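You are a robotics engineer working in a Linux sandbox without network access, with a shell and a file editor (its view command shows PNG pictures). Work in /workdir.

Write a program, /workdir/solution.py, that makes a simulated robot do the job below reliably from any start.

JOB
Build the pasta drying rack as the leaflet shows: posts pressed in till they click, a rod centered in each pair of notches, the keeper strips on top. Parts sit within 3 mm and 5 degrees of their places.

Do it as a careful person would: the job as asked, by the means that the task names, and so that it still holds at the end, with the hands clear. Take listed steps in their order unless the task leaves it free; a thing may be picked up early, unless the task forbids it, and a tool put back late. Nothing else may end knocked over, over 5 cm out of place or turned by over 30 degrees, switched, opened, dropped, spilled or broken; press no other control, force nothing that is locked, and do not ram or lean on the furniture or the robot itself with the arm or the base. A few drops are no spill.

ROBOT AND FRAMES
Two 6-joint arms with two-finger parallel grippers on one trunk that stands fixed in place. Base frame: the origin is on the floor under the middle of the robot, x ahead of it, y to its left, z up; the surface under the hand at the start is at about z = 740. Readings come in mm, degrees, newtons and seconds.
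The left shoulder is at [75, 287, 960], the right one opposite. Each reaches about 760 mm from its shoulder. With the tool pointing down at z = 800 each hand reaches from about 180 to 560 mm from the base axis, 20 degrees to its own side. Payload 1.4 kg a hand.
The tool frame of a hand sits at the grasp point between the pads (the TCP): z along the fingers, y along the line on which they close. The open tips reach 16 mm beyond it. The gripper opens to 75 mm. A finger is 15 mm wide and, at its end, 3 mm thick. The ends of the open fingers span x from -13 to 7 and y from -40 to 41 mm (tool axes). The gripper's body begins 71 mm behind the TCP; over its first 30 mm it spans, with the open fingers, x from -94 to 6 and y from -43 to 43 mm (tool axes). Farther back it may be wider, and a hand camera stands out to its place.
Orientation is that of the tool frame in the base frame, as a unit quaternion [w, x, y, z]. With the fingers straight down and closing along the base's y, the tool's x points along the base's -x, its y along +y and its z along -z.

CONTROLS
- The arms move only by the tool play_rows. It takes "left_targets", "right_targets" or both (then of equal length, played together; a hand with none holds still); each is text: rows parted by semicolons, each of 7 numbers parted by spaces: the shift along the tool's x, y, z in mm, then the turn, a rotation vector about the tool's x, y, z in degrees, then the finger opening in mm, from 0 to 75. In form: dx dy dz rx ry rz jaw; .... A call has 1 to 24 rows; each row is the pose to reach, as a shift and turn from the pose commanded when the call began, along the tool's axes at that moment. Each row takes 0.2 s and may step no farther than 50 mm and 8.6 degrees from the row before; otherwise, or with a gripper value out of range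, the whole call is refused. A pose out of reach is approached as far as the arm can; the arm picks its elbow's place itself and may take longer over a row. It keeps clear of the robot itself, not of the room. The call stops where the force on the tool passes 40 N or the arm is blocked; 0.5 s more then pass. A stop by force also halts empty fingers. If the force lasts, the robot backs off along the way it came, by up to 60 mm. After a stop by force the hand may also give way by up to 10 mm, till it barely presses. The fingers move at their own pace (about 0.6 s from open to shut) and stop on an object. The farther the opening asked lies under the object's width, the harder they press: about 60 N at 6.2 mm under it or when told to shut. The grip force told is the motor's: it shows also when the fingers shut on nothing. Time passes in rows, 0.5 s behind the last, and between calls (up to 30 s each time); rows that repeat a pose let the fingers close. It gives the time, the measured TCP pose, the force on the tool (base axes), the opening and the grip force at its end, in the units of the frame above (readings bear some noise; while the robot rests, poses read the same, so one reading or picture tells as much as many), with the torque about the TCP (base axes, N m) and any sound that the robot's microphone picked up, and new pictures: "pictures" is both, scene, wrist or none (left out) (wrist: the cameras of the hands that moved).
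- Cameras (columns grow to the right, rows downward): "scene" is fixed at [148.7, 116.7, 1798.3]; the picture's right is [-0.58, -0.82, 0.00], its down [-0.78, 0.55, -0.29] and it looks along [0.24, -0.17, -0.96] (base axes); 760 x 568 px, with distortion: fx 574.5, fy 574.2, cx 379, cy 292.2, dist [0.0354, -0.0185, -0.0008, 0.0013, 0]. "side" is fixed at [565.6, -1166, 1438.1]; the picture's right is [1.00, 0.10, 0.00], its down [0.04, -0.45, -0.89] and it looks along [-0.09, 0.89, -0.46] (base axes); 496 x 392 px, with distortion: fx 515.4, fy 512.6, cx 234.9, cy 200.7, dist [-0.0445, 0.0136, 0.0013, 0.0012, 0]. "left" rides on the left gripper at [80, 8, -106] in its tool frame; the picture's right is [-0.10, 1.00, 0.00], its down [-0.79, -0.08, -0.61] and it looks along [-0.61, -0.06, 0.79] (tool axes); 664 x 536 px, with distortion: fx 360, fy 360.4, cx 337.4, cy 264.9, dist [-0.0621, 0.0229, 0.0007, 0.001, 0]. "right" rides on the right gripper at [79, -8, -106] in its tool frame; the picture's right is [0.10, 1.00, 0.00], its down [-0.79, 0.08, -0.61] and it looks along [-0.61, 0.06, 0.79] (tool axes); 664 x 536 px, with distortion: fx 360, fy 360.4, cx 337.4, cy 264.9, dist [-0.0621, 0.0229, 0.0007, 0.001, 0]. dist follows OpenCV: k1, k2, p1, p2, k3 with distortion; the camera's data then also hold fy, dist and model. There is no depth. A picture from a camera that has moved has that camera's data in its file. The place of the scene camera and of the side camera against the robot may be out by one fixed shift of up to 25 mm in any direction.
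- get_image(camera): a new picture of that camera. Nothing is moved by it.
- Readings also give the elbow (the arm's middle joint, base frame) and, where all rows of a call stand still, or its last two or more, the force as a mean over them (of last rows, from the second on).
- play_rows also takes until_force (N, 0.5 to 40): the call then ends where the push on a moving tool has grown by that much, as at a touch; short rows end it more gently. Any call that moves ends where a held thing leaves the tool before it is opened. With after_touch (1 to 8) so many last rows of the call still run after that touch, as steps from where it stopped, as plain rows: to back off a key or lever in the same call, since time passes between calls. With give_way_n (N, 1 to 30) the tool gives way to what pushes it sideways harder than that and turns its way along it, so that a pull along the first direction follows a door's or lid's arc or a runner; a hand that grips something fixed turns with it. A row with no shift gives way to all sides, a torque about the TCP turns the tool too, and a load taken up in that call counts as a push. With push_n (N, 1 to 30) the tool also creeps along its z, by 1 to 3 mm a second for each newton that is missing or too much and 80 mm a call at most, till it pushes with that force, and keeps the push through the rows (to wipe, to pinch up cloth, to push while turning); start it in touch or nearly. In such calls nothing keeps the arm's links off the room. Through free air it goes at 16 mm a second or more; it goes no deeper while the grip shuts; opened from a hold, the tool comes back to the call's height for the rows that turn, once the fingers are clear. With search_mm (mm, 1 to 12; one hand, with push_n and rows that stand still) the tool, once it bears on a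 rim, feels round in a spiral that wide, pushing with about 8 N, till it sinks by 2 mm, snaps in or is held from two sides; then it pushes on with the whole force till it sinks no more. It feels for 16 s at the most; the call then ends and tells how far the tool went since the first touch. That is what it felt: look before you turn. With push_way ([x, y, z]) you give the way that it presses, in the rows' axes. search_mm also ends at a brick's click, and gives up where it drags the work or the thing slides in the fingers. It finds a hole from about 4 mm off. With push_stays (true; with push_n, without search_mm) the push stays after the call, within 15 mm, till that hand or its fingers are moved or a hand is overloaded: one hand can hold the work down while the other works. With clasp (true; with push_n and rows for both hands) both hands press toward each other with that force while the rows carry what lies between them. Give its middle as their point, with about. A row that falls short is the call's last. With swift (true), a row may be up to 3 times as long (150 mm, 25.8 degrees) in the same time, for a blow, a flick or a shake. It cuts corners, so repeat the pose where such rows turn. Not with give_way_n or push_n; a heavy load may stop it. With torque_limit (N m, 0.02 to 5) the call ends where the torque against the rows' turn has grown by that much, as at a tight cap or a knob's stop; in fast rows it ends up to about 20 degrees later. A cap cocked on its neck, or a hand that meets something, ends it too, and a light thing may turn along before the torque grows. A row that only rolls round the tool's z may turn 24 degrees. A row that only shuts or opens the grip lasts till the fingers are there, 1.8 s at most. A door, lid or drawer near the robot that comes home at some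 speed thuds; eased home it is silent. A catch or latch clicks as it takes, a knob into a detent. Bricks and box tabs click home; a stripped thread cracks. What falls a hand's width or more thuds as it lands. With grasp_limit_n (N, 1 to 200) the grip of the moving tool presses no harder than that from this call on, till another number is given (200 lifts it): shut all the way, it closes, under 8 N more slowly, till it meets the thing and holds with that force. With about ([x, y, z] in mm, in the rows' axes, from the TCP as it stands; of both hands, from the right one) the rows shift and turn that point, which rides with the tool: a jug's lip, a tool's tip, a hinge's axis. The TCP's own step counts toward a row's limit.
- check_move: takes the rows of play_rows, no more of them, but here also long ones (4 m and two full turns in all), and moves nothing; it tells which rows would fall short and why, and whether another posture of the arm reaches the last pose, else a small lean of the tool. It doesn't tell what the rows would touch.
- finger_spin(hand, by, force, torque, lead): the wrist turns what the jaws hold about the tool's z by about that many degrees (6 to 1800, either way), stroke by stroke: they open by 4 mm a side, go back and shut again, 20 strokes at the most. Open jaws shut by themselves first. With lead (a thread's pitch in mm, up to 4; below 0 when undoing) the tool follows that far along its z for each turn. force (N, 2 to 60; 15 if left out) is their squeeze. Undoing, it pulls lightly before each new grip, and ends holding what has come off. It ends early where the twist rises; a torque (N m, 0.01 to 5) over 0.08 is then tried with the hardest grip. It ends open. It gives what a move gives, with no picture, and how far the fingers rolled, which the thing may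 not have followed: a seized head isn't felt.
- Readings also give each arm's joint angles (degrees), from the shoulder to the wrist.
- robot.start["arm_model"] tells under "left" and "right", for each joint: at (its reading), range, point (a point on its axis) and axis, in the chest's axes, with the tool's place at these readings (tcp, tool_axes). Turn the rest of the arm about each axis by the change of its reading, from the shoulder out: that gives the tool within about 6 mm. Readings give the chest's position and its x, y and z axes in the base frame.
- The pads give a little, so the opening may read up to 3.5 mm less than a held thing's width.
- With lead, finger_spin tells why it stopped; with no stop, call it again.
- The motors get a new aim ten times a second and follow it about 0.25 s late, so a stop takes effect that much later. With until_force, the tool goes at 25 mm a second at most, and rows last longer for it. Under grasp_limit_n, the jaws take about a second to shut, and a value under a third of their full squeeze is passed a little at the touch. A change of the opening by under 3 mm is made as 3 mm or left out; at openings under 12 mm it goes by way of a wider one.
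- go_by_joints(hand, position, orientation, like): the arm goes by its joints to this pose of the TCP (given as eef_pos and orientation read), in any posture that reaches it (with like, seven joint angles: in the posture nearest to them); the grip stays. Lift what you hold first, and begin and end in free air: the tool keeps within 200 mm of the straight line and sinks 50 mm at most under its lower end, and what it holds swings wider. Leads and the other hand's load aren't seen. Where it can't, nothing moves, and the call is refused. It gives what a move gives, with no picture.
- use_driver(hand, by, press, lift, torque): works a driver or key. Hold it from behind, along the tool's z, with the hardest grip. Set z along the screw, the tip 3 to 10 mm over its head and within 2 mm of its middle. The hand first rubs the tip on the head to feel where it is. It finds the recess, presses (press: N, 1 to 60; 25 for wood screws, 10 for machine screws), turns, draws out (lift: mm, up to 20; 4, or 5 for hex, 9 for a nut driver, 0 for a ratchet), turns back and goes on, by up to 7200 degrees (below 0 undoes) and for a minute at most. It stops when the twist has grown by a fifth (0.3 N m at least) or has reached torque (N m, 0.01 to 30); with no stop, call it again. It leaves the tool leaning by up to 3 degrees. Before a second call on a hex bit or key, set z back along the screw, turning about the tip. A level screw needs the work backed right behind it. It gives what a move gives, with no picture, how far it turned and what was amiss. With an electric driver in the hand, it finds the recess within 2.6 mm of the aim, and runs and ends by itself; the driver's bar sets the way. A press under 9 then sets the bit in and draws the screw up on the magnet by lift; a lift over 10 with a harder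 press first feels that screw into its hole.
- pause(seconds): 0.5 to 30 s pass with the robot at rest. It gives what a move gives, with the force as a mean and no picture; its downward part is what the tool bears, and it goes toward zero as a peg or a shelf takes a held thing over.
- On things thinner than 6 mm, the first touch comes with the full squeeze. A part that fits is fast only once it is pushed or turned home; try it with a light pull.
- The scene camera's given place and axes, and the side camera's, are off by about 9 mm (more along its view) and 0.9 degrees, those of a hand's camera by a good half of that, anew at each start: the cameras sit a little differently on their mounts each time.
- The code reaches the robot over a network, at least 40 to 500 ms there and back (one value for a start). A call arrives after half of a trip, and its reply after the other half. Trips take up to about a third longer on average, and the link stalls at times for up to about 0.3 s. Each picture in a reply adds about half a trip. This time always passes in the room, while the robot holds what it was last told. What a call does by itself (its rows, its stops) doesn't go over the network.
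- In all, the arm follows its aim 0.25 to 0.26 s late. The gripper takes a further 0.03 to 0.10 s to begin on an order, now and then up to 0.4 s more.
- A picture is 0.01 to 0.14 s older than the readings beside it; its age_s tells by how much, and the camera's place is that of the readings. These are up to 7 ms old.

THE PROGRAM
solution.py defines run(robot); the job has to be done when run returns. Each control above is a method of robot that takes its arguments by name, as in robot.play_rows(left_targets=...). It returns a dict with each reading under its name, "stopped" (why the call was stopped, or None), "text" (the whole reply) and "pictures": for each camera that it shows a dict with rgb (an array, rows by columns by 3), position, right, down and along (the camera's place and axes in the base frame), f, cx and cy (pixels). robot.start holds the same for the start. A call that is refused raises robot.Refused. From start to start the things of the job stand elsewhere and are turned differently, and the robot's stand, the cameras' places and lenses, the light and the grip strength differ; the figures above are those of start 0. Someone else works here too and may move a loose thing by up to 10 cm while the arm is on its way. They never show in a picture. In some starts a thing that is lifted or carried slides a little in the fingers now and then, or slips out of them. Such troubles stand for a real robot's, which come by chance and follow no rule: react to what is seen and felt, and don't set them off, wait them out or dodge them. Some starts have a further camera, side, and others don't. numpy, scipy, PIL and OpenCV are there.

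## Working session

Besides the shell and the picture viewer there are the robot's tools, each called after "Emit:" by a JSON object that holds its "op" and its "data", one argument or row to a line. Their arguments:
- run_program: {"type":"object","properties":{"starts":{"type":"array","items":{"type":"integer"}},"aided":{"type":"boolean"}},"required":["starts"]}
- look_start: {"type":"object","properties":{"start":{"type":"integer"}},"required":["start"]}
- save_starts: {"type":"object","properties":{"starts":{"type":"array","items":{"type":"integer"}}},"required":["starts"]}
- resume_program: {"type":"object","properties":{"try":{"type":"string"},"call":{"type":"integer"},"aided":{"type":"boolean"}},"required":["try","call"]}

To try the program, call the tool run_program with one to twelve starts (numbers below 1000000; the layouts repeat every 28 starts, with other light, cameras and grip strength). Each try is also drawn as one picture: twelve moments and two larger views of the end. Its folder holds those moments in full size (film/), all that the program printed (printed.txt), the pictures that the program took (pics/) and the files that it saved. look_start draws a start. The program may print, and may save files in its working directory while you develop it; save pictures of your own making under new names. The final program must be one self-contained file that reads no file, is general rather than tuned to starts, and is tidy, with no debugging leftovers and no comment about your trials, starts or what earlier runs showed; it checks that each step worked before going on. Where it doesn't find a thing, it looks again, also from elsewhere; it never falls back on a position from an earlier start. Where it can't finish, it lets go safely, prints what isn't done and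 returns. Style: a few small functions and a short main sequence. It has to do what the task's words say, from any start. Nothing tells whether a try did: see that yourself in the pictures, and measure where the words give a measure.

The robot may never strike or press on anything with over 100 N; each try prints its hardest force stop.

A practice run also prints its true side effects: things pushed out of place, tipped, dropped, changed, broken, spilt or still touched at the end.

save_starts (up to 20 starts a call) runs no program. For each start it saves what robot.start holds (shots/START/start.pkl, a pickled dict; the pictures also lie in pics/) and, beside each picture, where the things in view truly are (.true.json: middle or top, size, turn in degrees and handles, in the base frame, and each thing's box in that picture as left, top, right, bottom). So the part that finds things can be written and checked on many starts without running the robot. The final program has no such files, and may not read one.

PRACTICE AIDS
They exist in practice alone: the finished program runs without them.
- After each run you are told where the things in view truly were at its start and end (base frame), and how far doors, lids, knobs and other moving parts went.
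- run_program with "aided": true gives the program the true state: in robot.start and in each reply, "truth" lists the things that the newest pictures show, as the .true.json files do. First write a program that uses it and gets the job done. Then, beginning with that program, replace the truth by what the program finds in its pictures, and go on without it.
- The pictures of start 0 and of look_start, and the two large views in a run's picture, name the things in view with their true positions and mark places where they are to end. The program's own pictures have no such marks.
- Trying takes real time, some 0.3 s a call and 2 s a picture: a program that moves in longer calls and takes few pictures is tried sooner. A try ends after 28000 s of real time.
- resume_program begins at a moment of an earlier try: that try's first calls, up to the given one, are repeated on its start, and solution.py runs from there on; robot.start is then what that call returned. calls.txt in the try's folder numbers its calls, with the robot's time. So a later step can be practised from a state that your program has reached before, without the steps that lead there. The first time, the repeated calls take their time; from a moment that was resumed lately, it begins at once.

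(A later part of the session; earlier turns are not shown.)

```bash
cd /workdir; cat src/c_estimate.py src/d_views.py
```

```text
# ---------------------------------------------------------------- the estimate

class Estimate:
    """An extended Kalman filter. Its members own the unknowns, it keeps their covariance."""

    def __init__(self):
        self.covariance, self.members = np.zeros((0, 0)), []

    def add(self, member, doubt):
        n = len(self.covariance)
        self.members.append(member)
        self.covariance = np.pad(self.covariance, (0, len(doubt)))
        index = np.arange(n, n + len(doubt))
        self.fade(index, 0, doubt)
        return index

    def fade(self, index, keep, doubt):
        """Keep that share of what is known of these unknowns, and add doubt."""
        self.covariance[index] *= keep
        self.covariance[:, index] *= keep
        self.covariance[index, index] += np.square(doubt) + 1e-8

    def correct(self, change):
        for member in self.members:
            member.correct(change[member.index])


class Frame:
    """A pose with six unknowns (shift and turn in its own axes), riding on its parent."""

    def __init__(self, estimate, local, doubt, parent=None):
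        self.estimate, self.local, self.parent = estimate, local, parent
        self.index = estimate.add(self, np.broadcast_to(doubt, 6))

    def pose(self):
        return self.parent.pose() @ self.local if self.parent else self.local

    def put(self, T, doubt, parent=None):
        self.local, self.parent = inv(parent.pose()) @ T if parent else T, parent
        self.estimate.fade(self.index, 0, doubt)

    def blur(self, doubt):
        self.estimate.fade(self.index, 1, doubt)

    def correct(self, change):
        self.local = self.local @ pose(change[:3], change[3:])

    def slopes(self, points, ways):
        """How far points that ride on this frame go along these ways, for each unknown."""
        T = self.pose()
        J = self.parent.slopes(points, ways) if self.parent else np.zeros((len(points), len(self.estimate.covariance)))
        J[:, self.index] += np.c_[ways @ T[:3, :3], np.radians(np.cross(points - T[:3, 3], ways)) @ T[:3, :3]]
        return J


class Part(Frame):
    def __init__(self, estimate, shape):
        super().__init__(estimate, np.eye(4), 0)
        self.shape, self.kind = shape, shape.kind
        self.known = False      # whether the pose can be trusted
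        self.seat = None        # the place in the rack that it fills


class Arm:
    """An arm's readings and commands, and the unknown errors between its readings and its true joints."""
    SLACK = .05

    def __init__(self, estimate, name, start):
        self.estimate, self.name, self.side = estimate, name, 1 if name == 'left' else -1
        self.root = shifted(60, 300 * self.side, 960)
        self.shoulder = Frame(estimate, self.root, [9, 9, 9, .5, .5, .5])
        doubt = np.r_[1, 1.3, 1.3, 3, 3, 2,                  # zero points
                      0, .25, .2, .25, .2, .1,               # sag
                      .15, .05, .05, .05, .06, .06,          # backlash
                      [self.SLACK] * 6]                      # the rest, anew in each posture
        self.errors, self.index = np.zeros(24), estimate.add(self, doubt)
        self.friction = np.array([.15, .7, .4, .6, .4, .3])
        self.lead = np.zeros(6)         # by how much the command leads the readings
        self.way, self.bias = np.zeros(6), np.zeros(6)
        self.q, self.command, self.held = None, None, None
        self.read(start)
        self.opening = self.width
        mount = inv(self.root @ link_poses(self.q)[6]) @ camera_pose(start['pictures'][name])
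        self.camera = Frame(estimate, mount, [4, 4, 4, .4, .4, .4], self)

    def read(self, reply):
        angles = np.delete(reply[self.name + '_joint angles'], 2) - [0, 0, 90, 0, 90, 0]
        q = angles * [-self.side, 1, 1, 1, self.side, -self.side]
        miss = reply[self.name + '_eef_pos'] - (self.root @ link_poses(q)[6])[:3, 3]
        J = np.radians(jacobian(q)[:3])
        q = q + J.T @ np.linalg.solve(J @ J.T + 3 * np.eye(3), miss)
        if self.q is not None:
            keep = np.exp(-np.abs(q - self.q).max() / 15)
            self.errors[18:] *= keep
            self.estimate.fade(self.index[18:], keep, self.SLACK * np.sqrt(1 - keep ** 2))
        if self.command is not None:
            self.lead = joint_angles(inv(self.root) @ self.command) - q
        self.q, self.width = q, reply[self.name + '_gripper_width']
        self.force = np.array(reply.get(self.name + '_mean force', reply[self.name + '_contact_force']))
        self.basis = self.error_basis(q, np.clip(self.lead / self.friction, -1, 1))
        self.correct(0)

    @staticmethod
    def error_basis(q, way):
        weight = -jacobian(q, apply(link_poses(q)[6], (-35, 0, -110)))[2] / [1, 400, 300, 120, 60, 20]
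        return np.c_[np.eye(6), np.diag(weight), np.diag(way), np.eye(6)]

    def correct(self, change):
        self.errors = self.errors + change
        self.joints = self.q + self.basis @ self.errors
        self.links = link_poses(self.joints)

    def pose(self):
        return self.shoulder.local @ self.links[6]

    def slopes(self, points, ways):
        J = self.shoulder.slopes(points, ways)
        for k, (T, (_, axis)) in enumerate(zip(self.shoulder.local @ self.links, LINKS)):
            J[:, self.index] += np.outer(np.radians(np.cross(points - T[:3, 3], ways) @ T[:3, axis]), self.basis[k])
        return J

    def posture(self, T):
        """True joint angles that bring the tool to T."""
        return joint_angles(inv(self.shoulder.local) @ T)

    def reading(self, joints, way=np.zeros(6)):
        """What the joints will read when they truly have these angles."""
        return joints - self.error_basis(joints, way) @ self.errors

    def yielding(self, joints, force, point):
        """By how much the soft joints give way when a point on the tool exerts this force."""
        return force @ jacobian(joints, apply(link_poses(joints)[6], point))[:3] / STIFFNESS

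    def balls(self, joints=None, opening=None, root=None):
        """Middles (postures, balls, 3) and radii of the balls that make up the arm; the hand's come last."""
        root = self.shoulder.local if root is None else root
        links = root @ link_poses(np.atleast_2d(self.joints if joints is None else joints))
        finger = FINGER_BALLS + [0, (self.width if opening is None else opening) / 2, 0, 0]
        groups = LINK_BALLS + [(6, np.r_[HAND_BALLS, finger, finger * [1, -1, 1, 1]])]
        return (np.concatenate([apply(links[k], balls[:, :3]) for k, balls in groups], 1),
                np.concatenate([balls[:, 3] for _, balls in groups]))

    def all_balls(self, joints=None):
        """Rows of x, y, z and radius."""
        middles, radii = self.balls(joints)
        return np.c_[middles.reshape(-1, 3), np.tile(radii, len(middles))]


# ---------------------------------------------------------------- pictures

def camera_pose(picture):
    T = shifted(*picture['position'])
    T[:3, :3] = Rotation.from_matrix(np.c_[picture['right'], picture['down'], picture['along']]).as_matrix()
    return T


def project(picture, camera, points):
    local = apply(inv(camera), points)
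    x, y = np.clip(local[:, :2] / np.maximum(local[:, 2:], 1e-3), -3, 3).T
    k1, k2, p1, p2 = picture.get('dist', np.zeros(4))[:4]
    r2 = x * x + y * y
    gain = 1 + k1 * np.minimum(r2, 2.5) + k2 * np.minimum(r2, 2.5) ** 2
    return np.c_[picture['cx'] + picture['f'] * (x * gain + 2 * p1 * x * y + p2 * (r2 + 2 * x * x)),
                 picture['cy'] + picture.get('fy', picture['f']) * (y * gain + p1 * (r2 + 2 * y * y) + 2 * p2 * x * y)]


def warmth(colour):
    """Well above zero for wood, about zero for the robot and the paper, below it for the table."""
    return (colour[..., 0] - colour[..., 1:].mean(-1)) / (colour.mean(-1) + 12)


def edge_candidates(image, pixels, normals, sorts, reach):
    """Places along each normal that look like the expected edge, and how much so."""
    steps, along = np.arange(-reach - 4, reach + 4.01, .5), normals[:, ::-1] * [1, -1]
    profile = 0
    for k in (-1, 0, 1):
        at = ((pixels + k * along)[:, None] + steps[:, None] * normals[:, None]).astype(np.float32)
        profile = profile + cv2.remap(image, at, None, cv2.INTER_LINEAR, borderMode=cv2.BORDER_REPLICATE) / 3

    def beside(values, k):
        return values[:, 8 + k:len(steps) - 8 + k]

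    change = norm(profile[:, 4:] + profile[:, 3:-1] - profile[:, 1:-3] - profile[:, :-4], axis=2) / 2
    far_in, inward, step, outward, far_out = [beside(np.pad(change, ((0, 0), (2, 2))), k) for k in range(-2, 3)]
    peak = (step > inward) & (step >= np.max([far_in, outward, far_out], 0))
    warm, light = warmth(profile), profile.mean(2)
    warm_in, warm_out, light_in, light_out = beside(warm, -4), beside(warm, 4), beside(light, -4), beside(light, 4)
    contrast = 2 * step / (light_in + light_out + 30)
    on_wood = ramp(contrast, .06, .2) * ramp(warm_out, .04, .14)
    on_other = ramp(warm_in - warm_out, .08, .3) * ramp(warm_out, .3, .1) * ramp(contrast, .04, .12)
    hole = ramp((light_in - light_out) / (light_in + 5), .1, .35)
    like = peak * ramp(warm_in, .04, .14) * np.choose(sorts[:, None], [np.maximum(on_other, .5 * on_wood), .6 * on_wood, hole])
    where = steps[8:-8] + .25 * peak * (inward - outward) / np.minimum(inward - 2 * step + outward, -1e-3)
    best = np.argsort(-like, 1)[:, :max(3, reach // 3)]
    return np.take_along_axis(where, best, 1), np.take_along_axis(like, best, 1)


def nearest_edges(where, like, width):
    trust = like * np.exp(-where ** 2 / (2 * width ** 2))
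    pick = np.arange(len(where)), trust.argmax(1)
    return where[pick], trust[pick]


def best_guess(A, done, where, like, weight):
    """The best of many corrections, each drawn by taking a few of the edge candidates at their word.

    A tells how far the edges move for unknowns of unit doubt; done is the correction made so far.
    """
    U, size, V = np.linalg.svd(A, full_matrices=False)
    n = max(1, int((np.abs(U * size).max(0) > .4).sum()))
    B, prior = U[:, :n] * size[:n], -V[:n] @ done
    guesses = [np.zeros((1, n)), prior[None]]
    for _ in range(25):
        drawn, doubt = np.tile(prior, (12, 1)), np.eye(n)
        for _ in range(min(n + 4, 20)):
            spread = ((B @ doubt) * B).sum(1)
            appeal = like.max(1) * weight * np.minimum(spread, 25) * (spread > .5)
            if appeal.sum() <= 0:
                break
            k = RANDOM.choice(len(appeal), p=appeal / appeal.sum())
            miss = where[k] - (drawn @ B[k])[:, None]
            odds = np.log(like[k] + 1e-9) - miss ** 2 / (2 * spread[k] + 1) + RANDOM.gumbel(size=miss.shape)
            gain = doubt @ B[k] / (spread[k] + .3)
            drawn = drawn + np.outer(miss[np.arange(12), odds.argmax(1)] * (odds.max(1) > -5), gain)
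            doubt = doubt - np.outer(gain, doubt @ B[k])
        guesses.append(drawn)

    def merit(guess):
        return (nearest_edges(where - (B @ guess)[:, None], like, 1.2)[1] * weight).sum() - ((guess - prior) ** 2).sum()

    def polished(guess):
        for width in (2, 1.5, 1, 1):
            miss, trust = nearest_edges(where - (B @ guess)[:, None], like, width)
            weighted = B.T * trust * weight
            guess = np.linalg.solve(np.eye(n) + weighted @ B, prior + weighted @ (miss + B @ guess))
        return guess

    return V[:n].T @ max(map(polished, sorted(np.vstack(guesses), key=merit)[-8:]), key=merit)


def in_sight(points, eye, balls, parts):
    """Which points are not behind these balls or parts."""
    rays, middles = points - eye, balls[:, :3] - eye
    abreast = unit(rays) @ middles.T
    along = np.clip(abreast, 0, norm(rays, axis=1)[:, None])
    seen = ((middles ** 2).sum(1) - 2 * along * abreast + along ** 2 > (balls[:, 3] + 5) ** 2).all(1)
    for part in parts:
        back = inv(part.pose())
        seen[seen] = ~part.shape.hides(apply(back, points[seen]), apply(back, eye))
    return seen


class View:
    """One picture, taken with the robot standing as it does now."""

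    def __init__(self, world, name, picture):
        self.world, self.picture, self.camera = world, picture, world.cameras[name]
        self.image = picture['rgb'].astype(np.float32)
        self.open = np.pad(np.ones(np.subtract(self.image.shape[:2], 10), np.uint8), 5)
        if name in world.arms:
            self.mask_hand(world.arms[name])
        self.balls = np.concatenate([arm.all_balls() for arm in world.arms.values() if arm.name != name])

    def mask_hand(self, arm):
        doubt = np.sqrt(np.diag(self.world.estimate.covariance)[arm.camera.index[:3]].max())
        finger = FINGER_CORNERS + Y * arm.width / 2
        body = list(itertools.product((-94, 6), (-50, 50), (-71, -100)))
        for corners in (finger, finger * [1, -1, 1], body):
            hull = cv2.convexHull(project(self.picture, arm.camera.local, corners).astype(np.int32))
            cv2.polylines(cv2.fillPoly(self.open, [hull], 0), [hull], True, 0, int(8 + 12 * doubt))

    def shows(self, points, parts=()):
        """Which points are in the picture and not behind the robot or these parts."""
        camera = self.camera.pose()
        column, row = np.clip(project(self.picture, camera, points), 0, np.subtract(self.open.shape[::-1], 1)).astype(int).T
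        seen = self.open[row, column] > 0
        seen[seen] = in_sight(points[seen], camera[:3, 3], self.balls, parts)
        return seen

    def edges(self, parts):
        """The parts' visible edge points: pixel, outward normal, sort, owner, weight and slopes by the unknowns."""
        camera, found = self.camera.pose(), []
        for k, part in enumerate(parts):
            T = part.pose()
            at, tangent, out, sort = part.shape.seen_from(apply(inv(T), camera[:3, 3]))
            found.append((apply(T, at), tangent @ T[:3, :3].T, out @ T[:3, :3].T, sort, np.full(len(at), k)))
        found = [np.concatenate(column) for column in zip(*found)]
        seen = self.shows(found[0], [part for part in self.world.parts if part.known or part in parts])
        at, tangent, out, sort, owner = [column[seen] for column in found]
        pixels = project(self.picture, camera, at)
        G = np.stack([project(self.picture, camera, at + .1 * axis) - pixels for axis in (X, Y, Z)], 2) * 10
        along = np.einsum('nij,nj->ni', G, tangent)
        normals = unit(along)[:, ::-1] * [1, -1]
        normals *= np.where(np.einsum('ni,nij,nj->n', normals, G, out) < 0, -1, 1)[:, None]
        ways = np.einsum('ni,nij->nj', normals, G)
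        J = self.camera.slopes(at, -ways)
        for k, part in enumerate(parts):
            J[owner == k] += part.slopes(at[owner == k], ways[owner == k])
        return pixels, normals, sort, owner, np.minimum(1, norm(along, axis=1) * .75), J

    def fit(self, parts, least=.45):
        """Correct the estimate by this picture, unless too few edges are found.

        Returns for each part how many of its edge points should show, and how many do.
        """
        estimate = self.world.estimate
        S = np.linalg.cholesky(estimate.covariance + 1e-9 * np.eye(len(estimate.covariance)))
        done = np.zeros(len(S))
        for turn in range(4):
            pixels, normals, sorts, owner, weight, J = self.edges(parts)
            if len(pixels) < 10:
                estimate.correct(-S @ done)
                return np.zeros((len(parts), 2))
            A = J @ S
            spread = np.percentile(norm(A, axis=1), 98)
            reach = int(np.clip(3 * spread, 4, (70, 25, 4, 4)[turn]))
            where, like = edge_candidates(self.image, pixels, normals, sorts, reach)
            change = best_guess(A, done, where, like, weight) if turn < 2 and spread > 1 else 0 * done
            worth = weight / np.maximum(1, np.bincount(owner, weight) / 100)[owner]
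            for width in (1.5, 1, .8):
                miss, trust = nearest_edges(where - (A @ change)[:, None], like, width)
                weighted = A.T * trust * worth
                H = np.eye(len(done)) + weighted @ A
                change = np.linalg.solve(H, weighted @ (miss + A @ change) - done)
            done += change
            estimate.correct(S @ change)
        hit = (trust > .12) & (np.abs(miss) < 1.3)
        tally = np.stack([np.bincount(owner, w, len(parts)) for w in (weight, weight * hit)], 1)
        self.last = pixels, hit, done  # DEV
        if tally[:, 1].sum() < least * tally[:, 0].sum():
            estimate.correct(-S @ done)
            return tally * [1, 0]
        estimate.covariance = S @ np.linalg.solve(H, S.T)
        return tally
```

```bash
cd /workdir; cat src/f_motion.py
```

```text
# ---------------------------------------------------------------- the robot in its surroundings

STIFFNESS = np.array([80, 80, 80, 10, 10, 10]) * 1000 * np.pi / 180     # N mm per degree
STRIDE = np.array([1.6, 1.6, 1.4, 1, .8, .6])                           # how much a joint's turn counts in a way's length
BODY = [(np.eye(4), (-200, -425, 797), (153, 425, 840), False), (np.eye(4), (-80, -40, 840), (20, 40, 1800), False),
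        *[(pose((60, y, 0), (0, -90, 0)), (840, -48, -48), (990, 48, 48), True) for y in (-300, 300)]]


def gaps(points, solids):
    """Distance of each point from the nearest solid."""
    gap = np.full(points.shape[:-1], np.inf)
    for T, low, high, round_ in solids:
        d = np.abs((points - T[:3, 3]) @ T[:3, :3] - np.add(low, high) / 2)
        if round_:
            d[..., 1], d[..., 2] = np.hypot(d[..., 1], d[..., 2]), 0
        gap = np.minimum(gap, (np.maximum(d - np.subtract(high, low) / 2, 0) ** 2).sum(-1))
    return np.sqrt(gap)


class World:
    """The robot, what is known of the things around it, and the plain moves."""

    def __init__(self, robot):
        self.robot, self.estimate, self.heard = robot, Estimate(), ''
        self.arms = {name: Arm(self.estimate, name, robot.start) for name in ('left', 'right')}
        self.cameras = {name: arm.camera for name, arm in self.arms.items()}
        for name, picture in robot.start['pictures'].items():
            if name not in self.arms:
                self.cameras[name] = Frame(self.estimate, camera_pose(picture), [15, 15, 15, .7, .7, .7])
        shapes = [base_shape()] + [post_shape()] * 4 + [rail_shape()] * 2 + [rod_shape()] * 9 + [strip_shape()] * 2
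        self.parts = [Part(self.estimate, shape) for shape in shapes]
        self.base = self.parts[0]
        self.fixtures = {'table': (np.eye(4), (-500, -1500, 0), (1500, 1500, TABLE))}

    def other(self, arm):
        return self.arms['right' if arm.name == 'left' else 'left']

    def of_kind(self, kind):
        return [part for part in self.parts if part.kind == kind]

    def look(self, *names):
        """Take pictures and correct the estimate by them; returns the edges due and seen for each part."""
        tally = {part: np.zeros(2) for part in self.parts}
        for name in names:
            parts = [part for part in self.parts if part.known]
            for part, count in zip(parts, self.view(name).fit(parts)):
                tally[part] += count
        return tally

    def view(self, name):
        return View(self, name, self.robot.get_image(camera=name)['pictures'][name])

    def solids(self, skip=()):
        """Pose, low and high corner and roundness of all that may be hit."""
        solids = [(*box, False) for name, box in self.fixtures.items() if name not in skip]
        for part in self.parts:
            if part.known and part not in skip:
                own = part.shape.solids
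                own = own if part.kind == 'post' else [np.r_[own[:, :3].min(0), own[:, 3:].max(0)]]
                solids += [(part.pose(), solid[:3], solid[3:6], solid[6]) for solid in own]
        return solids

    def clearance(self, arm, postures, skip=(), opening=None, cargo=True, partner=None):
        """How far the arm, and what it holds, stays from everything in these postures.

        partner gives balls to keep clear of in place of the other arm as it stands.
        """
        opening = opening or max(arm.width, arm.opening)
        postures = np.atleast_2d(postures)
        middles, radii = arm.balls(postures, opening)
        if cargo and arm.held:
            balls = arm.held.shape.balls()
            carried = arm.shoulder.local @ link_poses(postures)[6] @ inv(arm.pose()) @ arm.held.pose()
            middles, radii = np.concatenate([middles, apply(carried, balls[:, :3])], 1), np.r_[radii, balls[:, 3]]
        as_read, sizes = arm.balls(postures - arm.errors[:6], opening, arm.root)
        clear = np.minimum((gaps(middles, self.solids([*skip, arm.held]) + BODY) - radii).min(1),
                           (gaps(as_read, BODY) - sizes).min(1) - 12)
        others = self.other(arm).all_balls() if partner is None else partner
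        for k, balls in enumerate(middles):
            own = cdist(balls[FIRST_OF_HAND + 2:], balls[:FIRST_OF_WRIST]) - radii[FIRST_OF_HAND + 2:, None] - radii[:FIRST_OF_WRIST]
            other = cdist(balls, others[:, :3]) - radii[:, None] - others[:, 3]
            clear[k] = min(clear[k], own.min() - 10, other.min(initial=np.inf) - 25)
        return clear

    def route(self, arm, goal, margin=18):
        """Postures by which the arm gets to the goal without touching anything, or None."""
        ends = np.array([arm.joints, goal])
        at_ends = self.clearance(arm, ends) - 2

        def free(a, b):
            way = np.linspace(a, b, int(norm((b - a) * STRIDE) / 3) + 2)
            need = np.minimum(margin, (at_ends + cdist(way * STRIDE, ends * STRIDE)).min(1))
            return all((self.clearance(arm, way[k::4]) >= need[k::4]).all() for k in range(min(4, len(way))))

        if free(*ends):
            return ends
        for spread in (12, 25, 40):
            nodes = ends[0] + RANDOM.uniform(0, 1, (150, 1)) * (goal - ends[0]) + RANDOM.normal(0, spread, (150, 6))
            nodes = nodes[leeway(nodes) > 4]
            nodes = np.r_[ends, nodes[self.clearance(arm, nodes) > margin + 10][:40]]
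            cost, checked = cdist(nodes * STRIDE, nodes * STRIDE) + 25, set()
            for _ in range(150):
                length, before = dijkstra(cost, indices=0, return_predecessors=True)
                if np.isinf(length[1]):
                    break
                way = [1]
                while way[0]:
                    way.insert(0, before[way[0]])
                for leg in set(zip(way, way[1:])) - checked:
                    checked.add(leg)
                    if not free(*nodes[list(leg)]):
                        cost[leg] = cost[leg[::-1]] = np.inf
                        break
                else:
                    return nodes[way]

    def take(self, reply):
        self.heard += reply['text']
        for arm in self.arms.values():
            arm.read(reply)

    def anchor(self, arm):
        """Tell the arm to be where it is, so that the pose it is commanded to is known."""
        T = arm.root @ link_poses(arm.q)[6]
        reply = self.robot.go_by_joints(hand=arm.name, position=T[:3, 3].tolist(),
                                        orientation=np.roll(Rotation.from_matrix(T[:3, :3]).as_quat(), 1).tolist())
        arm.command = T
        self.take(reply)

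    def send(self, commands, **options):
        """Play commanded poses, the same number for each arm."""
        while len(next(iter(commands.values()))):
            rows = {arm.name + '_targets': ';'.join(' '.join(f'{v:.3f}' for v in (*offset(arm.command, T), arm.opening))
                                                    for T in poses[:24]) for arm, poses in commands.items()}
            reply = self.robot.play_rows(**rows, **options)
            for arm, poses in commands.items():
                arm.command = poses[:24][-1]
            self.take(reply)
            if reply['stopped'] or 'out of reach' in reply['text']:
                for arm in commands:
                    self.anchor(arm)
                raise Trouble(f'a move ended early: {reply["stopped"] or "out of reach"}')
            commands = {arm: poses[24:] for arm, poses in commands.items()}

    def follow(self, ways, pushes=None, **options):
        """Lead arms through true postures, a row each. The commands lead by what friction and load take.

        pushes gives for an arm the force to exert in each row, and where, in the tool's axes.
        """
        commands = {}
        for arm, postures in ways.items():
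            forces, point = (pushes or {}).get(arm, (np.zeros((len(postures), 3)), np.zeros(3)))
            last, poses = arm.joints, [arm.command]
            for joints, force in zip(postures, forces):
                moves = np.abs(joints - last) > .06
                arm.way, last = np.where(moves, np.sign(joints - last), arm.way), np.where(moves, joints, last)
                q = arm.reading(joints, arm.way) + arm.way * arm.friction + arm.bias + arm.yielding(joints, force, point)
                poses.append(arm.root @ link_poses(np.clip(q, JOINT_LOW, JOINT_HIGH))[6])
            commands[arm] = poses
        steps = np.max([[np.max(norm(offset(A, B).reshape(2, 3), axis=1) / [49, 8.4]) for A, B in zip(poses, poses[1:])]
                        for poses in commands.values()], 0)
        self.send({arm: [T for A, B, step in zip(poses, poses[1:], steps) for T in between(A, B, int(step) + 1)]
                   for arm, poses in commands.items()}, **options)

    def travel(self, arm, goal):
        """Go to a posture through free air."""
        way = self.route(arm, goal)
        if way is None:
            raise Trouble(f'no free way for the {arm.name} arm')
        postures = []
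        for a, b in zip(way, way[1:]):
            tool = link_poses(np.linspace(a, b, 9))[6]
            rows = 8 * max(np.max(norm(offset(A, B).reshape(2, 3), axis=1) / [44, 7.5]) for A, B in zip(tool, tool[1:]))
            postures += [a + f * (b - a) for f in eased(rows)]
        self.follow({arm: postures + [goal]})

    def line(self, arm, goal, speed=60):
        """Postures along the straight way to a pose of the tool."""
        A, d = arm.pose(), offset(arm.pose(), goal)
        postures = arm.posture(np.array([A @ pose(d[:3] * f, d[3:] * f) for f in eased(5 * max(norm(d[:3]), 4 * norm(d[3:])) / speed)]))
        if leeway(postures).min() < 0:
            raise Trouble(f'out of the {arm.name} arm\'s reach')
        return np.r_[postures, postures[-1:]]

    def glide(self, arm, goal, speed=60):
        self.follow({arm: self.line(arm, goal, speed)})

    def jaws(self, arm, opening, **options):
        arm.opening = opening
        self.send({arm: [arm.command]}, **options)


def eased(rows):
    """Shares of a way that takes so many rows at full speed, begun and ended gently."""
    steps = np.r_[.4, np.ones(int(rows)), .5, .2] if rows > 1 else np.r_[.7, .3]
    return np.cumsum(steps) / steps.sum()
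```

```bash
cd /workdir; cat src/g_grasps.py src/h_skills.py; cat dev/e5.py dev/aid.py
```

```text
# ---------------------------------------------------------------- choosing grasps

WIDTH = {'post': 22, 'rail': 22, 'rod': 12, 'strip': 22}
PLAY = {'post': 18, 'rail': 14, 'rod': 11, 'strip': 14}     # how much wider than a part the jaws open
BACK_OFF = 45                                               # the hand comes and goes this far along its fingers
LIFT = 45
NO_BALLS = np.zeros((0, 4))


def holds(shape):
    """Poses of the tool in a part's axes, and what speaks against each."""
    stations = {'post': (171, 150), 'rail': range(-80, 81, 32), 'rod': range(-36, 37, 12), 'strip': range(-75, 76, 25)}
    tools, costs, body = [], [], shape.balls()
    for station, tilt, flip in itertools.product(stations[shape.kind], range(-85, 51, 5), (0, 180)):
        if shape.kind == 'post':
            depth, cost = 0, (171 - station) / 40 + ((90 + tilt) / 35) ** 2
        else:
            sin, cos = np.abs(np.sin(np.radians(tilt))), np.cos(np.radians(tilt))
            depth = 7 if shape.kind == 'rod' else 16 + (8 * sin + 3 - shape.solids[:, 5].max()) / cos
            cost = (station / 45) ** 2 + (tilt / 35) ** 2
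        tool = pose(station * X, (0, 180 - tilt, 0)) @ pose(-depth * Z, flip * Z)
        room = cdist(apply(tool, HAND_BALLS[:, :3]), body[:, :3]) - HAND_BALLS[:, 3:] - body[:, 3]
        if room.min() > 3:
            tools.append(tool)
            costs.append(cost)
    return np.array(tools), np.array(costs)


def spins(kind, angles):
    return np.array([turned(angle, 0, 0) for angle in angles])


def stations(arm, tools, rise):
    """Postures at these poses of the tool, backed off from them by half and in full, and raised."""
    return arm.posture(np.array([tools, tools @ shifted(0, 0, -BACK_OFF / 2), tools @ shifted(0, 0, -BACK_OFF),
                                 shifted(0, 0, rise) @ tools]))


def strain(postures):
    """Grows toward the joints' limits, and is infinite at them."""
    room = np.nan_to_num(np.minimum(postures - JOINT_LOW, JOINT_HIGH - postures), nan=0)
    return np.where(room.min(-1) > 6, 10 * np.exp(-np.maximum(room, 0) / 9).sum(-1), np.inf)


class Plan:
    """Which arm takes a part how, and where it sets it down."""

    def __init__(self, cost, arm, hold, spin, goal, postures):
        self.cost, self.arm, self.hold, self.spin, self.goal, self.postures = cost, arm, hold, spin, goal, postures


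def plan_move(world, arm, part, goals, goal_costs, hover):
    """The best way for this arm to bring the part to one of the goals, or None."""
    tools, hold_costs = holds(part.shape)
    angles = np.arange(-180, 180, 10) if part.kind in ('post', 'rod') else np.arange(-21, 22, 7)
    turns = spins(part.kind, angles)
    upright = (part.pose() @ turns)[:, 2, 2]
    spin_costs = {'post': 0 * angles, 'rod': 8 * (1 - upright)}.get(part.kind, np.abs(angles) / 3)
    postures = [stations(arm, part.pose() @ turns @ tools[:, None], LIFT), stations(arm, goals @ tools[:, None], hover)]
    costs = [strain(postures[0]).max(0) + spin_costs, strain(postures[1]).max(0) + goal_costs]
    checked = set()
    for _ in range(2000):
        total = hold_costs + costs[0].min(1) + costs[1].min(1)
        h = total.argmin()
        if np.isinf(total[h]):
            break
        choice = [(end, h, costs[end][h].argmin()) for end in (0, 1)]
        for end, _, k in [c for c in choice if c not in checked]:
            checked.add((end, h, k))
            room = world.clearance(arm, postures[end][:, h, k], [part], WIDTH[part.kind] + PLAY[part.kind], False, NO_BALLS)
            if (room < [1.5, 3, 6, 6]).any():
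                costs[end][h, k] = np.inf
                break
        else:
            return Plan(total[h], arm, tools[h], turns[choice[0][2]], goals[choice[1][2]],
                        np.concatenate([postures[end][:, h, k] for end, _, k in choice]))


# ---------------------------------------------------------------- looking, picking and placing

def viewpoints(arm, target, distances):
    """Random postures in which the hand's camera has the target in the middle above the fingers."""
    n = 4000
    heading, down, roll = RANDOM.uniform((-180, 15, -180), (180, 90, 180), (n, 3)).T
    tools = np.tile(np.eye(4), (n, 1, 1))
    sight = Rotation.from_euler('ZYZ', np.c_[heading, 90 + down, roll], degrees=True)
    tools[:, :3, :3] = (sight * Rotation.from_euler('y', 16, degrees=True)).as_matrix()
    eyes = target - sight.apply(Z) * RANDOM.uniform(*distances, (n, 1))
    tools[:, :3, 3] = eyes - tools[:, :3, :3] @ arm.camera.local[:3, 3]
    postures = arm.posture(tools)
    return postures[leeway(postures) > 10]


def watch(world, arm, points, partner, distances=(200, 450)):
    """Bring the arm to where its camera sees the points, well clear of the other arm's balls."""
    postures = np.r_[[arm.joints], viewpoints(arm, points.mean(0), distances)]
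    cameras = arm.shoulder.local @ link_poses(postures)[6] @ arm.camera.local
    local = apply(inv(cameras), points)
    right, down = np.moveaxis(local[..., :2] / np.maximum(local[..., 2:], 1), -1, 0)
    framed = (np.abs(right) < .82) & (down > -.68) & (down < np.maximum(-.17, np.abs(right) - .55))
    way = norm((postures - arm.joints) * STRIDE, axis=1)
    costs = norm(local, axis=2).mean(1) / 100 + way / 150 + .7 * (way > 0) + strain(postures) / 3
    best, least = None, np.inf
    for k in np.argsort(costs + 12 * (1 - framed.mean(1)))[:250]:
        if costs[k] + 12 * (1 - framed[k].mean()) < least and world.clearance(arm, postures[k], partner=partner)[0] > 30:
            seen = framed[k] & in_sight(points, cameras[k, :3, 3], partner, [p for p in world.parts if p.known])
            if costs[k] + 12 * (1 - seen.mean()) < least:
                best, least = k, costs[k] + 12 * (1 - seen.mean())
    if best is None:
        raise Trouble(f'no place for the {arm.name} arm to look from')
    if best:
        arm.opening = 75
        world.travel(arm, postures[best])


def holding(arm, part):
    return -4.5 < arm.width - WIDTH[part.kind] < 2


def pick(world, part, plan):
    arm = plan.arm
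    arm.opening = WIDTH[part.kind] + PLAY[part.kind]
    world.travel(arm, arm.posture(part.pose() @ plan.spin @ plan.hold @ shifted(0, 0, -BACK_OFF)))
    due, seen = world.look(arm.name)[part]
    print('pick', part.kind, due, seen)  # DEV
    tool = part.pose() @ plan.spin @ plan.hold
    world.glide(arm, tool @ shifted(0, 0, -20))
    world.glide(arm, tool)
    print('  miss', offset(tool, arm.pose()))  # DEV
    world.jaws(arm, 0)
    print('  miss', offset(tool, arm.pose()), arm.width)  # DEV
    if not holding(arm, part):
        raise Trouble(f'missed a {part.kind}')
    meant = arm.pose() @ inv(plan.hold)
    miss = offset(meant, part.pose() @ plan.spin)
    part.put(meant @ pose(miss[:3] * [1, 0, 1], miss[3:] * Y), [1, .5, 1, .3, .7, .4], arm)
    arm.held = part
    world.glide(arm, shifted(0, 0, LIFT) @ arm.pose(), 80)


def tool_for(arm, goal):
    """The pose of the tool that brings what it holds to the goal."""
    return goal @ inv(arm.held.pose()) @ arm.pose()


def release(world, arm, doubt):
    part, arm.held = arm.held, None
    part.put(part.pose(), doubt)
    world.jaws(arm, WIDTH[part.kind] + PLAY[part.kind])
    world.glide(arm, arm.pose() @ shifted(0, 0, -BACK_OFF), 80)


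def run(robot):
    w, L, R = begin(robot)
    posts = w.of_kind('post')
    for post, (hx, hy) in ((posts[0], (-SPAN, GAUGE)), (posts[3], (-SPAN, -GAUGE))):
        seat = w.base.pose() @ shifted(hx, hy, DECK) @ UP
        goals = seat @ spins('post', range(-180, 180, 10))
        plan = plan_move(w, R, post, goals, np.zeros(len(goals)), 45)
        print('plan', plan.cost, plan.hold[:3, 2], plan.postures[[0, 4]])
        watch(w, L, post.pose()[:3, 3] + np.array([[0, 0, 50], [0, 0, 200]]), R.all_balls(plan.postures[:4]))
        print(w.look('left')[post], post.pose()[:3, 3])
        pick(w, post, plan)
        goal = lambda z: shifted(0, 0, z) @ w.base.pose() @ local
        local = inv(w.base.pose()) @ plan.goal
        watch(w, L, apply(seat, [[1, 0, 0], [40, 0, 0]]), R.all_balls(plan.postures), (150, 300))
        w.travel(R, R.posture(tool_for(R, goal(45))))
        post.blur([1, 0, 1, 0, 1, 0])
        for c in ('left', 'right', 'scene'):
            print(c, w.look(c)[post], offset(inv(plan.hold), post.local))
        for z in (30, 23, 23, 23):
            w.glide(R, tool_for(R, goal(z))); print(z, (post.pose() - goal(0))[:3, 3], offset(post.pose(), goal(0))[3:], R.force)
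        print(w.look('left')[post], (post.pose() - goal(0))[:3, 3])
        for z in (23, 12, 6, 0):
            w.glide(R, tool_for(R, goal(z)), 30); print(z, (post.pose() - goal(0))[:3, 3], offset(post.pose(), goal(0))[3:], R.force, sounds())
        v = w.view('left')
        if (post.pose() - goal(0))[2, 3] < 14:
            for F in (4, 8, 12, 16, 20, 25, 30, 15, 0):
                q = R.posture(tool_for(R, goal((post.pose() - goal(0))[2, 3])))
                pt = apply(post.local, 0 * X)
                w.follow({R: [q] * 3}, {R: ([-F * Z] * 3, pt)})
                print('F', F, (post.pose() - goal(0))[:3, 3], offset(post.pose(), goal(0))[3:], R.force, sounds())
            v = w.view('left')
            release(w, R, [2, 1, 1, 0, 1, 1]); print(w.look('left')[post], (post.pose() - goal(0))[:3, 3])
        else:
            w.glide(R, tool_for(R, goal(45))); return
    home(w, R)
    rods = w.of_kind('rod'); C = rods[4].pose()
    for rail, x in zip(w.of_kind('rail'), (-35, 35)):
        goals = np.array([C @ pose((x, 0, 18), (0, 0, a)) for a in (90, -90)])
        plan = plan_move(w, L, rail, goals, np.zeros(2), 40)
        print('plan', plan.cost, plan.hold[:3, 2:], plan.postures[[0, 4]])
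        pick(w, rail, plan)
        w.travel(L, L.posture(tool_for(L, shifted(0, 0, 40) @ plan.goal)))
        print(w.look('left')[rail], offset(inv(plan.hold), rail.local))
        w.glide(L, tool_for(L, plan.goal)); print(offset(plan.goal, rail.pose()))
        release(w, L, [2, 2, 1, 1, .5, 1]); print(w.look('left')[rail], offset(plan.goal, rail.pose()))
    home(w, L); w.look('scene')


def aim(at, az=0, tilt=0, roll=0, side=0):
    return pose(at, (0, 0, az)) @ turned(0, 180 - tilt, 0) @ turned(side, 0, 0) @ turned(0, 0, roll)


UP = turned(0, -90, 0)


def from_truth(world, truth):
    seen = set()
    todo = {k: world.of_kind(k) for k in ('base', 'rail', 'strip', 'rod', 'post')}
    posts = []
    for t in truth:
        k = t['name'].split()[-1]; c = np.array(t['centre'])
        if (k, tuple(c)) in seen or k not in todo: continue
        seen.add((k, tuple(c)))
        if k == 'post': posts.append((c, t['yaw'])); continue
        p = todo[k].pop(0); p.known = True
        z = dict(base=740, rail=751, strip=746, rod=758)[k]
        p.put(pose((c[0], c[1], z), (0, 0, t['yaw'])), [.5, .5, .5 * (k == 'rod'), 0, 0, .4])
    posts.sort(key=lambda p: p[0][0]); a, b = posts[0][0], posts[1][0]
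    for i, p in enumerate(todo['post']):
        c = a + i * (b - a); p.known = True
        p.put(pose((c[0], c[1], 748 + TENON)) @ UP, [1, 1 + i, 1 + i, 0, .5, .5])


def viewpoints_old(world, arm, target, n=300, dist=(220, 380)):
    """random clear postures whose camera has the target in the open part of its picture"""
    out = []
    for _ in range(n):
        R = aim((0, 0, 0), RANDOM.uniform(-70, 70), RANDOM.uniform(-15, 70), RANDOM.uniform(-100, 100), RANDOM.uniform(-35, 35))
        d = apply(R, unit(np.array([-.3, 0, .95])))
        R[:3, 3] = target - d * RANDOM.uniform(*dist) - apply(R, arm.camera.local[:3, 3])
        out.append(R)
    q = arm.posture(np.array(out)); q = q[leeway(q) > 6]
    return q[world.clearance(arm, q) > 35]


def show(world, name, tag=''):
    v = world.view(name); parts = [p for p in world.parts if p.known]
    t = v.fit(parts); s = t.sum(0)
    print('look', len(LOG) - 1, name, tag, '%d/%d' % (s[1], s[0]), '|u| %.1f' % norm(v.last[2]) if hasattr(v, 'last') else '')
    return v


def begin(robot, n=5):
    w = World(robot); from_truth(w, robot.start['truth'])
    if w.base.pose()[1, 0] < 0: w.base.put(w.base.pose() @ turned(0, 0, 180), [.5, .5, 0, 0, 0, .4])
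    L, R = w.arms['left'], w.arms['right']
    for a in (L, R): w.anchor(a)
    for a in (L, R):
        w.glide(a, shifted(0, 0, max(0, 1040 - a.pose()[2, 3])) @ a.pose() @ turned(0, -8, 0), 150)
        home(w, a)
    w.look('scene', 'side')
    for a in (L, R):
        for k in range(n):
            q = viewpoints(a, w.base.pose()[:3, 3] + [-60, 60 * a.side, 20], (220, 380))[:60]
            w.travel(a, q[w.clearance(a, q) > 35][0]); w.look(a.name)
        home(w, a)
    return w, L, R


def home(w, a): w.travel(a, a.posture(aim((330, 450 * a.side, 1070), 20 * a.side, 35)))
def sounds(): return [l for l in LOG[-1][2]['text'].split('\n') if l and not l.startswith(('left_', 'right_', 'chest', 'clock')) and 'allow a turn' not in l]
```

View /workdir/start0/pics/000_scene.png

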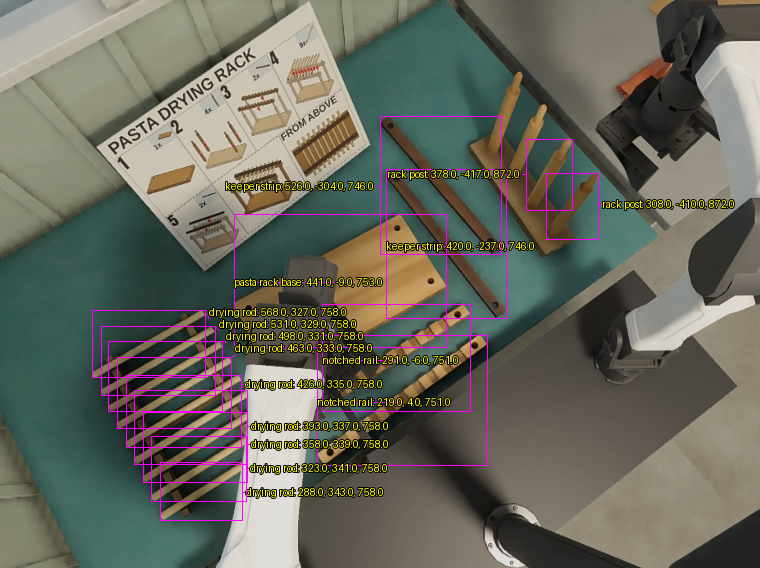

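```bash
cd /workdir; cat dev/fake.py dev/ft.py dev/wrap.py dev/lib.py dev/mk.sh dev/pl.py dev/lay.py; python dev/lay.py 2>/dev/null | head -60; ls pics | head -50
```

```text
"""kinematic stand-in for the robot, to catch plain errors"""
from lib import *
import lay
class Fake:
    class Refused(Exception): pass
    def __init__(s,n):
        s.start=shot(n);s.start['truth']=lay.truth(n);s.T={};s.w={};s.clock=0
        for h in('left','right'):
            o=s.start[h+'_orientation'];T=shifted(*s.start[h+'_eef_pos']);T[:3,:3]=Rotation.from_quat(o[1:]+o[:1]).as_matrix();s.T[h]=T;s.w[h]=75
    def reply(s):
        r=dict(text='',stopped=None,clock=s.clock,pictures={})
        for h,g in(('left',1),('right',-1)):
            q=joint_angles(shifted(-60,-300*g,-960)@s.T[h]);assert leeway(q)>-.5,q
            r[h+'_joint angles']=np.insert(q*[-g,1,1,1,g,-g]+[0,0,90,0,90,0],2,0);r[h+'_eef_pos']=s.T[h][:3,3].tolist();r[h+'_gripper_width']=s.w[h];r[h+'_contact_force']=[0,0,0]
        return r
    def go_by_joints(s,hand,position,orientation):
        T=shifted(*position);T[:3,:3]=Rotation.from_quat(np.roll(orientation,-1)).as_matrix();s.T[hand]=T;s.clock+=1;return s.reply()
    def play_rows(s,**kw):
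        for h in('left','right'):
            if h+'_targets' in kw:
                R=np.array([r.split() for r in kw[h+'_targets'].split(';')],float);assert len(R)<=24
                P=[np.eye(4)]+[pose(r[:3],r[3:6]) for r in R]
                for A,B in zip(P,P[1:]): d=offset(A,B);assert norm(d[:3])<50 and norm(d[3:])<8.6
                s.T[h]=s.T[h]@P[-1];s.w[h]=R[-1,6]
        s.clock+=.2*len(R)+.8;return s.reply()
    def get_image(s,camera):
        s.clock+=.5;p=s.start['pictures'][camera];return dict(pictures={camera:dict(p,rgb=p['rgb']*0)})
from fake import *
import importlib.util,os,time,sys
os.chdir('/tmp');sp=importlib.util.spec_from_file_location('sol','/workdir/solution.py');m=importlib.util.module_from_spec(sp);sp.loader.exec_module(m)
m.holding=lambda a,p:True
f=Fake(int(sys.argv[1]));m.run(f);print(f.clock)


# ---- DEV wrapper
import pickle, time, traceback
np.set_printoptions(precision=2, suppress=True, linewidth=200)
LOG = []


class Spy:
    def __init__(self, robot):
        self.r, self.start, self.Refused, self.clock = robot, robot.start, robot.Refused, 0
        LOG.append(('start', {}, robot.start))

    def __getattr__(self, name):
        def call(**kw):
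            try:
                r = getattr(self.r, name)(**kw)
            except self.Refused as e:
                LOG.append((name, kw, str(e)))
                raise
            k = dict(r)
            k['pictures'] = {n: dict(p, rgb=cv2.imencode('.png', p['rgb'])[1]) for n, p in r.get('pictures', {}).items()}
            LOG.append((name, kw, k))
            self.clock = r.get('clock', self.clock)
            return r
        return call


real_run = run


def run(robot):
    t = time.time()
    try:
        real_run(Spy(robot))
    finally:
        pickle.dump(LOG, open('log.pkl', 'wb'))
        print('calls', len(LOG), 'real', round(time.time() - t), 'cpu', round(time.process_time()))
import glob,pickle,os
import numpy as np
np.set_printoptions(precision=2,suppress=True,linewidth=200)
for f in sorted(glob.glob('/workdir/src/[a-y]_*.py')): exec(compile(open(f).read(),f,'exec'))
def load(run): return pickle.load(open(glob.glob(f'/workdir/runs/{run}*/log.pkl')[0],'rb'))
def save(im,name='m'): cv2.imwrite(f'/workdir/pics/{name}.png',im[...,::-1])
def shot(s): return pickle.load(open(f'/workdir/shots/{s}/start.pkl','rb'))
def grid(ims,cols):
    h=max(i.shape[0] for i in ims);w=max(i.shape[1] for i in ims)
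    L=[np.pad(i,((0,h-i.shape[0]),(0,w-i.shape[1]),(0,0))) for i in ims]
    while len(L)%cols: L.append(L[0]*0)
    return np.vstack([np.hstack(L[i:i+cols]) for i in range(0,len(L),cols)])
def gamma(im,g=.6): return (255*(im/255.)**g).astype(np.uint8)
def pics(run):
    L=load(run);out=[]
    for i,(n,kw,r) in enumerate(L):
        if isinstance(r,dict):
            for c,p in r.get('pictures',{}).items():
                if p['rgb'].ndim<3: p['rgb']=cv2.imdecode(p['rgb'],1)
                out.append((i,c,p))
    return out
#!/bin/bash
# mk.sh exp.py : experiment build;  mk.sh : dev build of the full program
cd /workdir/dev
if [ -n "$1" ]; then cat ../src/[a-y]_*.py aid.py $1 wrap.py > ../solution.py; else cat ../src/[a-z]_*.py wrap.py > ../solution.py; fi
python -m py_compile ../solution.py && wc -l ../solution.py
from fake import *
import time,sys
exec(open('aid.py').read())
def mkworld(n):
    f=Fake(n);w=World(f);from_truth(w,f.start['truth']);return w
def desc(p,tools=None):
    if p is None: return '-'
    z=p.hold[:3,2];return '%s%.1f(s%d,t%d)'%(p.arm.name[0],p.cost,p.hold[0,3],np.degrees(np.arcsin(z[0])))
if __name__=='__main__':
  for n in map(int,sys.argv[1:]):
    w=mkworld(n);B=w.base.pose();
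    if B[1,0]<0: B=B@turned(0,0,180)
    for r in w.of_kind('rail')+w.of_kind('post'): r.known=False
    print('==',n,B[:3,3],turn_of(B)[2])
    for bx in (460,430,400,370,340):
        if bx>B[0,3]+15: continue
        G=B.copy();G[0,3]=bx;w.base.put(G,0);o=[]
        for y in (-GAUGE,GAUGE):
          for st in w.of_kind('strip'):
            goals=np.array([G@pose((0,y,DECK+BARREL+28),(0,0,a)) for a in (0,180)])
            o.append(' '.join(desc(plan_move(w,a,st,goals,np.zeros(2),40)) for a in w.arms.values()))
        print(bx,' | '.join(o))
import json,pickle,glob,numpy as np
def truth(s):
    T={}
    for f in glob.glob(f'/workdir/shots/{s}/pics/*.true.json'):
        for t in json.load(open(f))['things']: T[(t['name'],tuple(t['centre']))]=t
    return [t for k,t in sorted(T.items())]
if __name__=='__main__':
  for s in range(28):
    T=truth(s);f=lambda n:[t for t in T if t['name']==n];g=lambda t:'(%d,%d,%d)'%(*t['centre'][:2],t['yaw']%180)
    r=f('drying rod')
    print(s,'B',g(f('pasta rack base')[0]),'R',*map(g,f('notched rail')),'S',*map(g,f('keeper strip')),'P',*map(g,f('rack post')),'rods',g(r[0]),g(r[-1]))
0 B (441,-9,85) R (219,4,91) (291,-6,88) S (420,-237,0) (526,-304,2) P (308,-410,84) (378,-417,84) rods (288,343,87) (568,327,87)
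1 B (443,60,91) R (241,37,90) (315,38,91) S (399,-185,178) (477,-275,173) P (266,-367,85) (336,-373,85) rods (233,422,95) (512,448,95)
2 B (516,125,97) R (312,130,88) (366,84,88) S (466,-129,1) (470,-177,179) P (352,-261,72) (419,-282,72) rods (306,511,82) (583,470,82)
3 B (543,66,96) R (342,84,88) (399,37,90) S (503,-180,1) (566,-272,177) P (482,-352,80) (551,-364,80) rods (340,423,88) (620,415,88)
4 B (483,80,94) R (277,62,88) (342,61,87) S (438,-262,178) (548,-179,0) P (330,-338,85) (400,-345,85) rods (324,402,103) (597,467,103)
5 B (463,-3,95) R (222,45,89) (291,1,92) S (400,-227,179) (403,-474,24) P (290,-315,88) (360,-318,88) rods (251,361,84) (529,330,84)
6 B (433,82,87) R (231,82,86) (289,107,88) S (385,-150,2) (476,-201,2) P (341,-339,82) (410,-349,82) rods (291,416,98) (568,456,98)
7 B (506,119,107) R (289,130,90) (338,90,92) S (463,-185,176) (463,-125,0) P (387,-291,81) (456,-302,81) rods (289,479,87) (568,463,87)
8 B (457,60,80) R (236,57,92) (295,53,92) S (405,-237,179) (424,-184,3) P (365,-313,70) (431,-337,70) rods (244,370,96) (522,399,96)
9 B (434,105,81) R (233,159,84) (292,150,90) S (408,-170,0) (432,-132,0) P (424,-332,109) (490,-308,109) rods (287,475,84) (565,444,84)
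10 B (454,179,95) R (263,214,89) (315,186,87) S (415,-140,177) (415,-71,173) P (325,-265,94) (395,-260,94) rods (234,527,91) (514,532,91)
11 B (504,105,89) R (291,205,95) (371,99,87) S (470,-114,0) (483,-199,175) P (344,-302,94) (414,-297,94) rods (411,477,90) (691,477,90)
12 B (471,-25,93) R (278,-60,88) (334,-65,89) S (455,-347,0) (565,-274,1) P (361,-417,76) (429,-433,76) rods (300,276,99) (576,322,99)
13 B (376,157,87) R (173,183,89) (246,160,90) S (406,-77,176) (415,-134,2) P (325,-257,97) (394,-249,97) rods (225,531,79) (500,477,79)
14 B (463,167,97) R (240,186,93) (299,149,88) S (219,-193,93) (436,-79,7) P (361,-225,103) (429,-209,103) rods (288,494,92) (568,506,92)
15 B (449,25,83) R (227,29,87) (289,6,93) S (388,-206,1) (404,-259,1) P (375,-387,93) (445,-383,93) rods (281,369,87) (560,354,87)
16 B (418,155,79) R (206,218,91) (265,143,88) S (371,-76,177) (389,-144,178) P (269,-250,98) (339,-239,99) rods (298,467,116) (551,588,116)
17 B (367,14,88) R (177,22,94) (242,-16,92) S (387,-289,179) (439,-237,1) P (283,-374,94) (353,-370,94) rods (206,376,83) (484,340,83)
18 B (616,-8,89) R (331,-25,86) (407,-3,88) S (480,-56,85) (497,-282,174) P (349,-387,78) (417,-401,78) rods (351,385,73) (619,302,73)
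19 B (526,-47,85) R (266,56,91) (323,-66,86) S (462,-285,179) (497,-330,2) P (373,-466,95) (443,-459,95) rods (325,360,83) (603,327,83)
20 B (467,36,89) R (253,-29,98) (321,66,91) S (441,-280,0) (563,-227,178) P (302,-415,105) (369,-396,105) rods (334,413,82) (611,373,82)
21 B (525,-24,90) R (292,-56,88) (361,-67,83) S (477,-280,1) (519,-330,2) P (311,-416,61) (372,-451,61) rods (344,276,115) (599,392,115)
22 B (479,139,90) R (291,100,83) (356,108,91) S (449,-183,4) (483,-124,177) P (448,-260,84) (517,-267,84) rods (282,482,92) (562,490,92)
23 B (461,134,90) R (235,163,88) (297,167,90) S (426,-74,0) (597,-283,176) P (400,-203,100) (469,-190,100) rods (248,479,88) (528,470,88)
24 B (463,156,99) R (236,180,92) (293,164,92) S (401,-114,179) (439,-71,0) P (386,-223,72) (453,-244,72) rods (305,484,90) (585,483,90)
25 B (462,159,97) R (227,267,90) (281,216,89) S (422,-332,171) (440,-81,0) P (433,-223,97) (502,-214,97) rods (321,538,87) (600,522,87)
26 B (498,52,94) R (286,60,87) (350,94,93) S (499,-178,175) (573,-410,3) P (299,-269,75) (367,-287,75) rods (309,481,75) (579,408,75)
27 B (481,24,88) R (302,28,89) (350,53,89) S (457,-281,3) (495,-232,0) P (428,-443,111) (493,-417,111) rods (312,360,89) (592,355,89)
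leaf.png
m.png
m0.png
m12.png
m18.png
m24.png
m6.png
```

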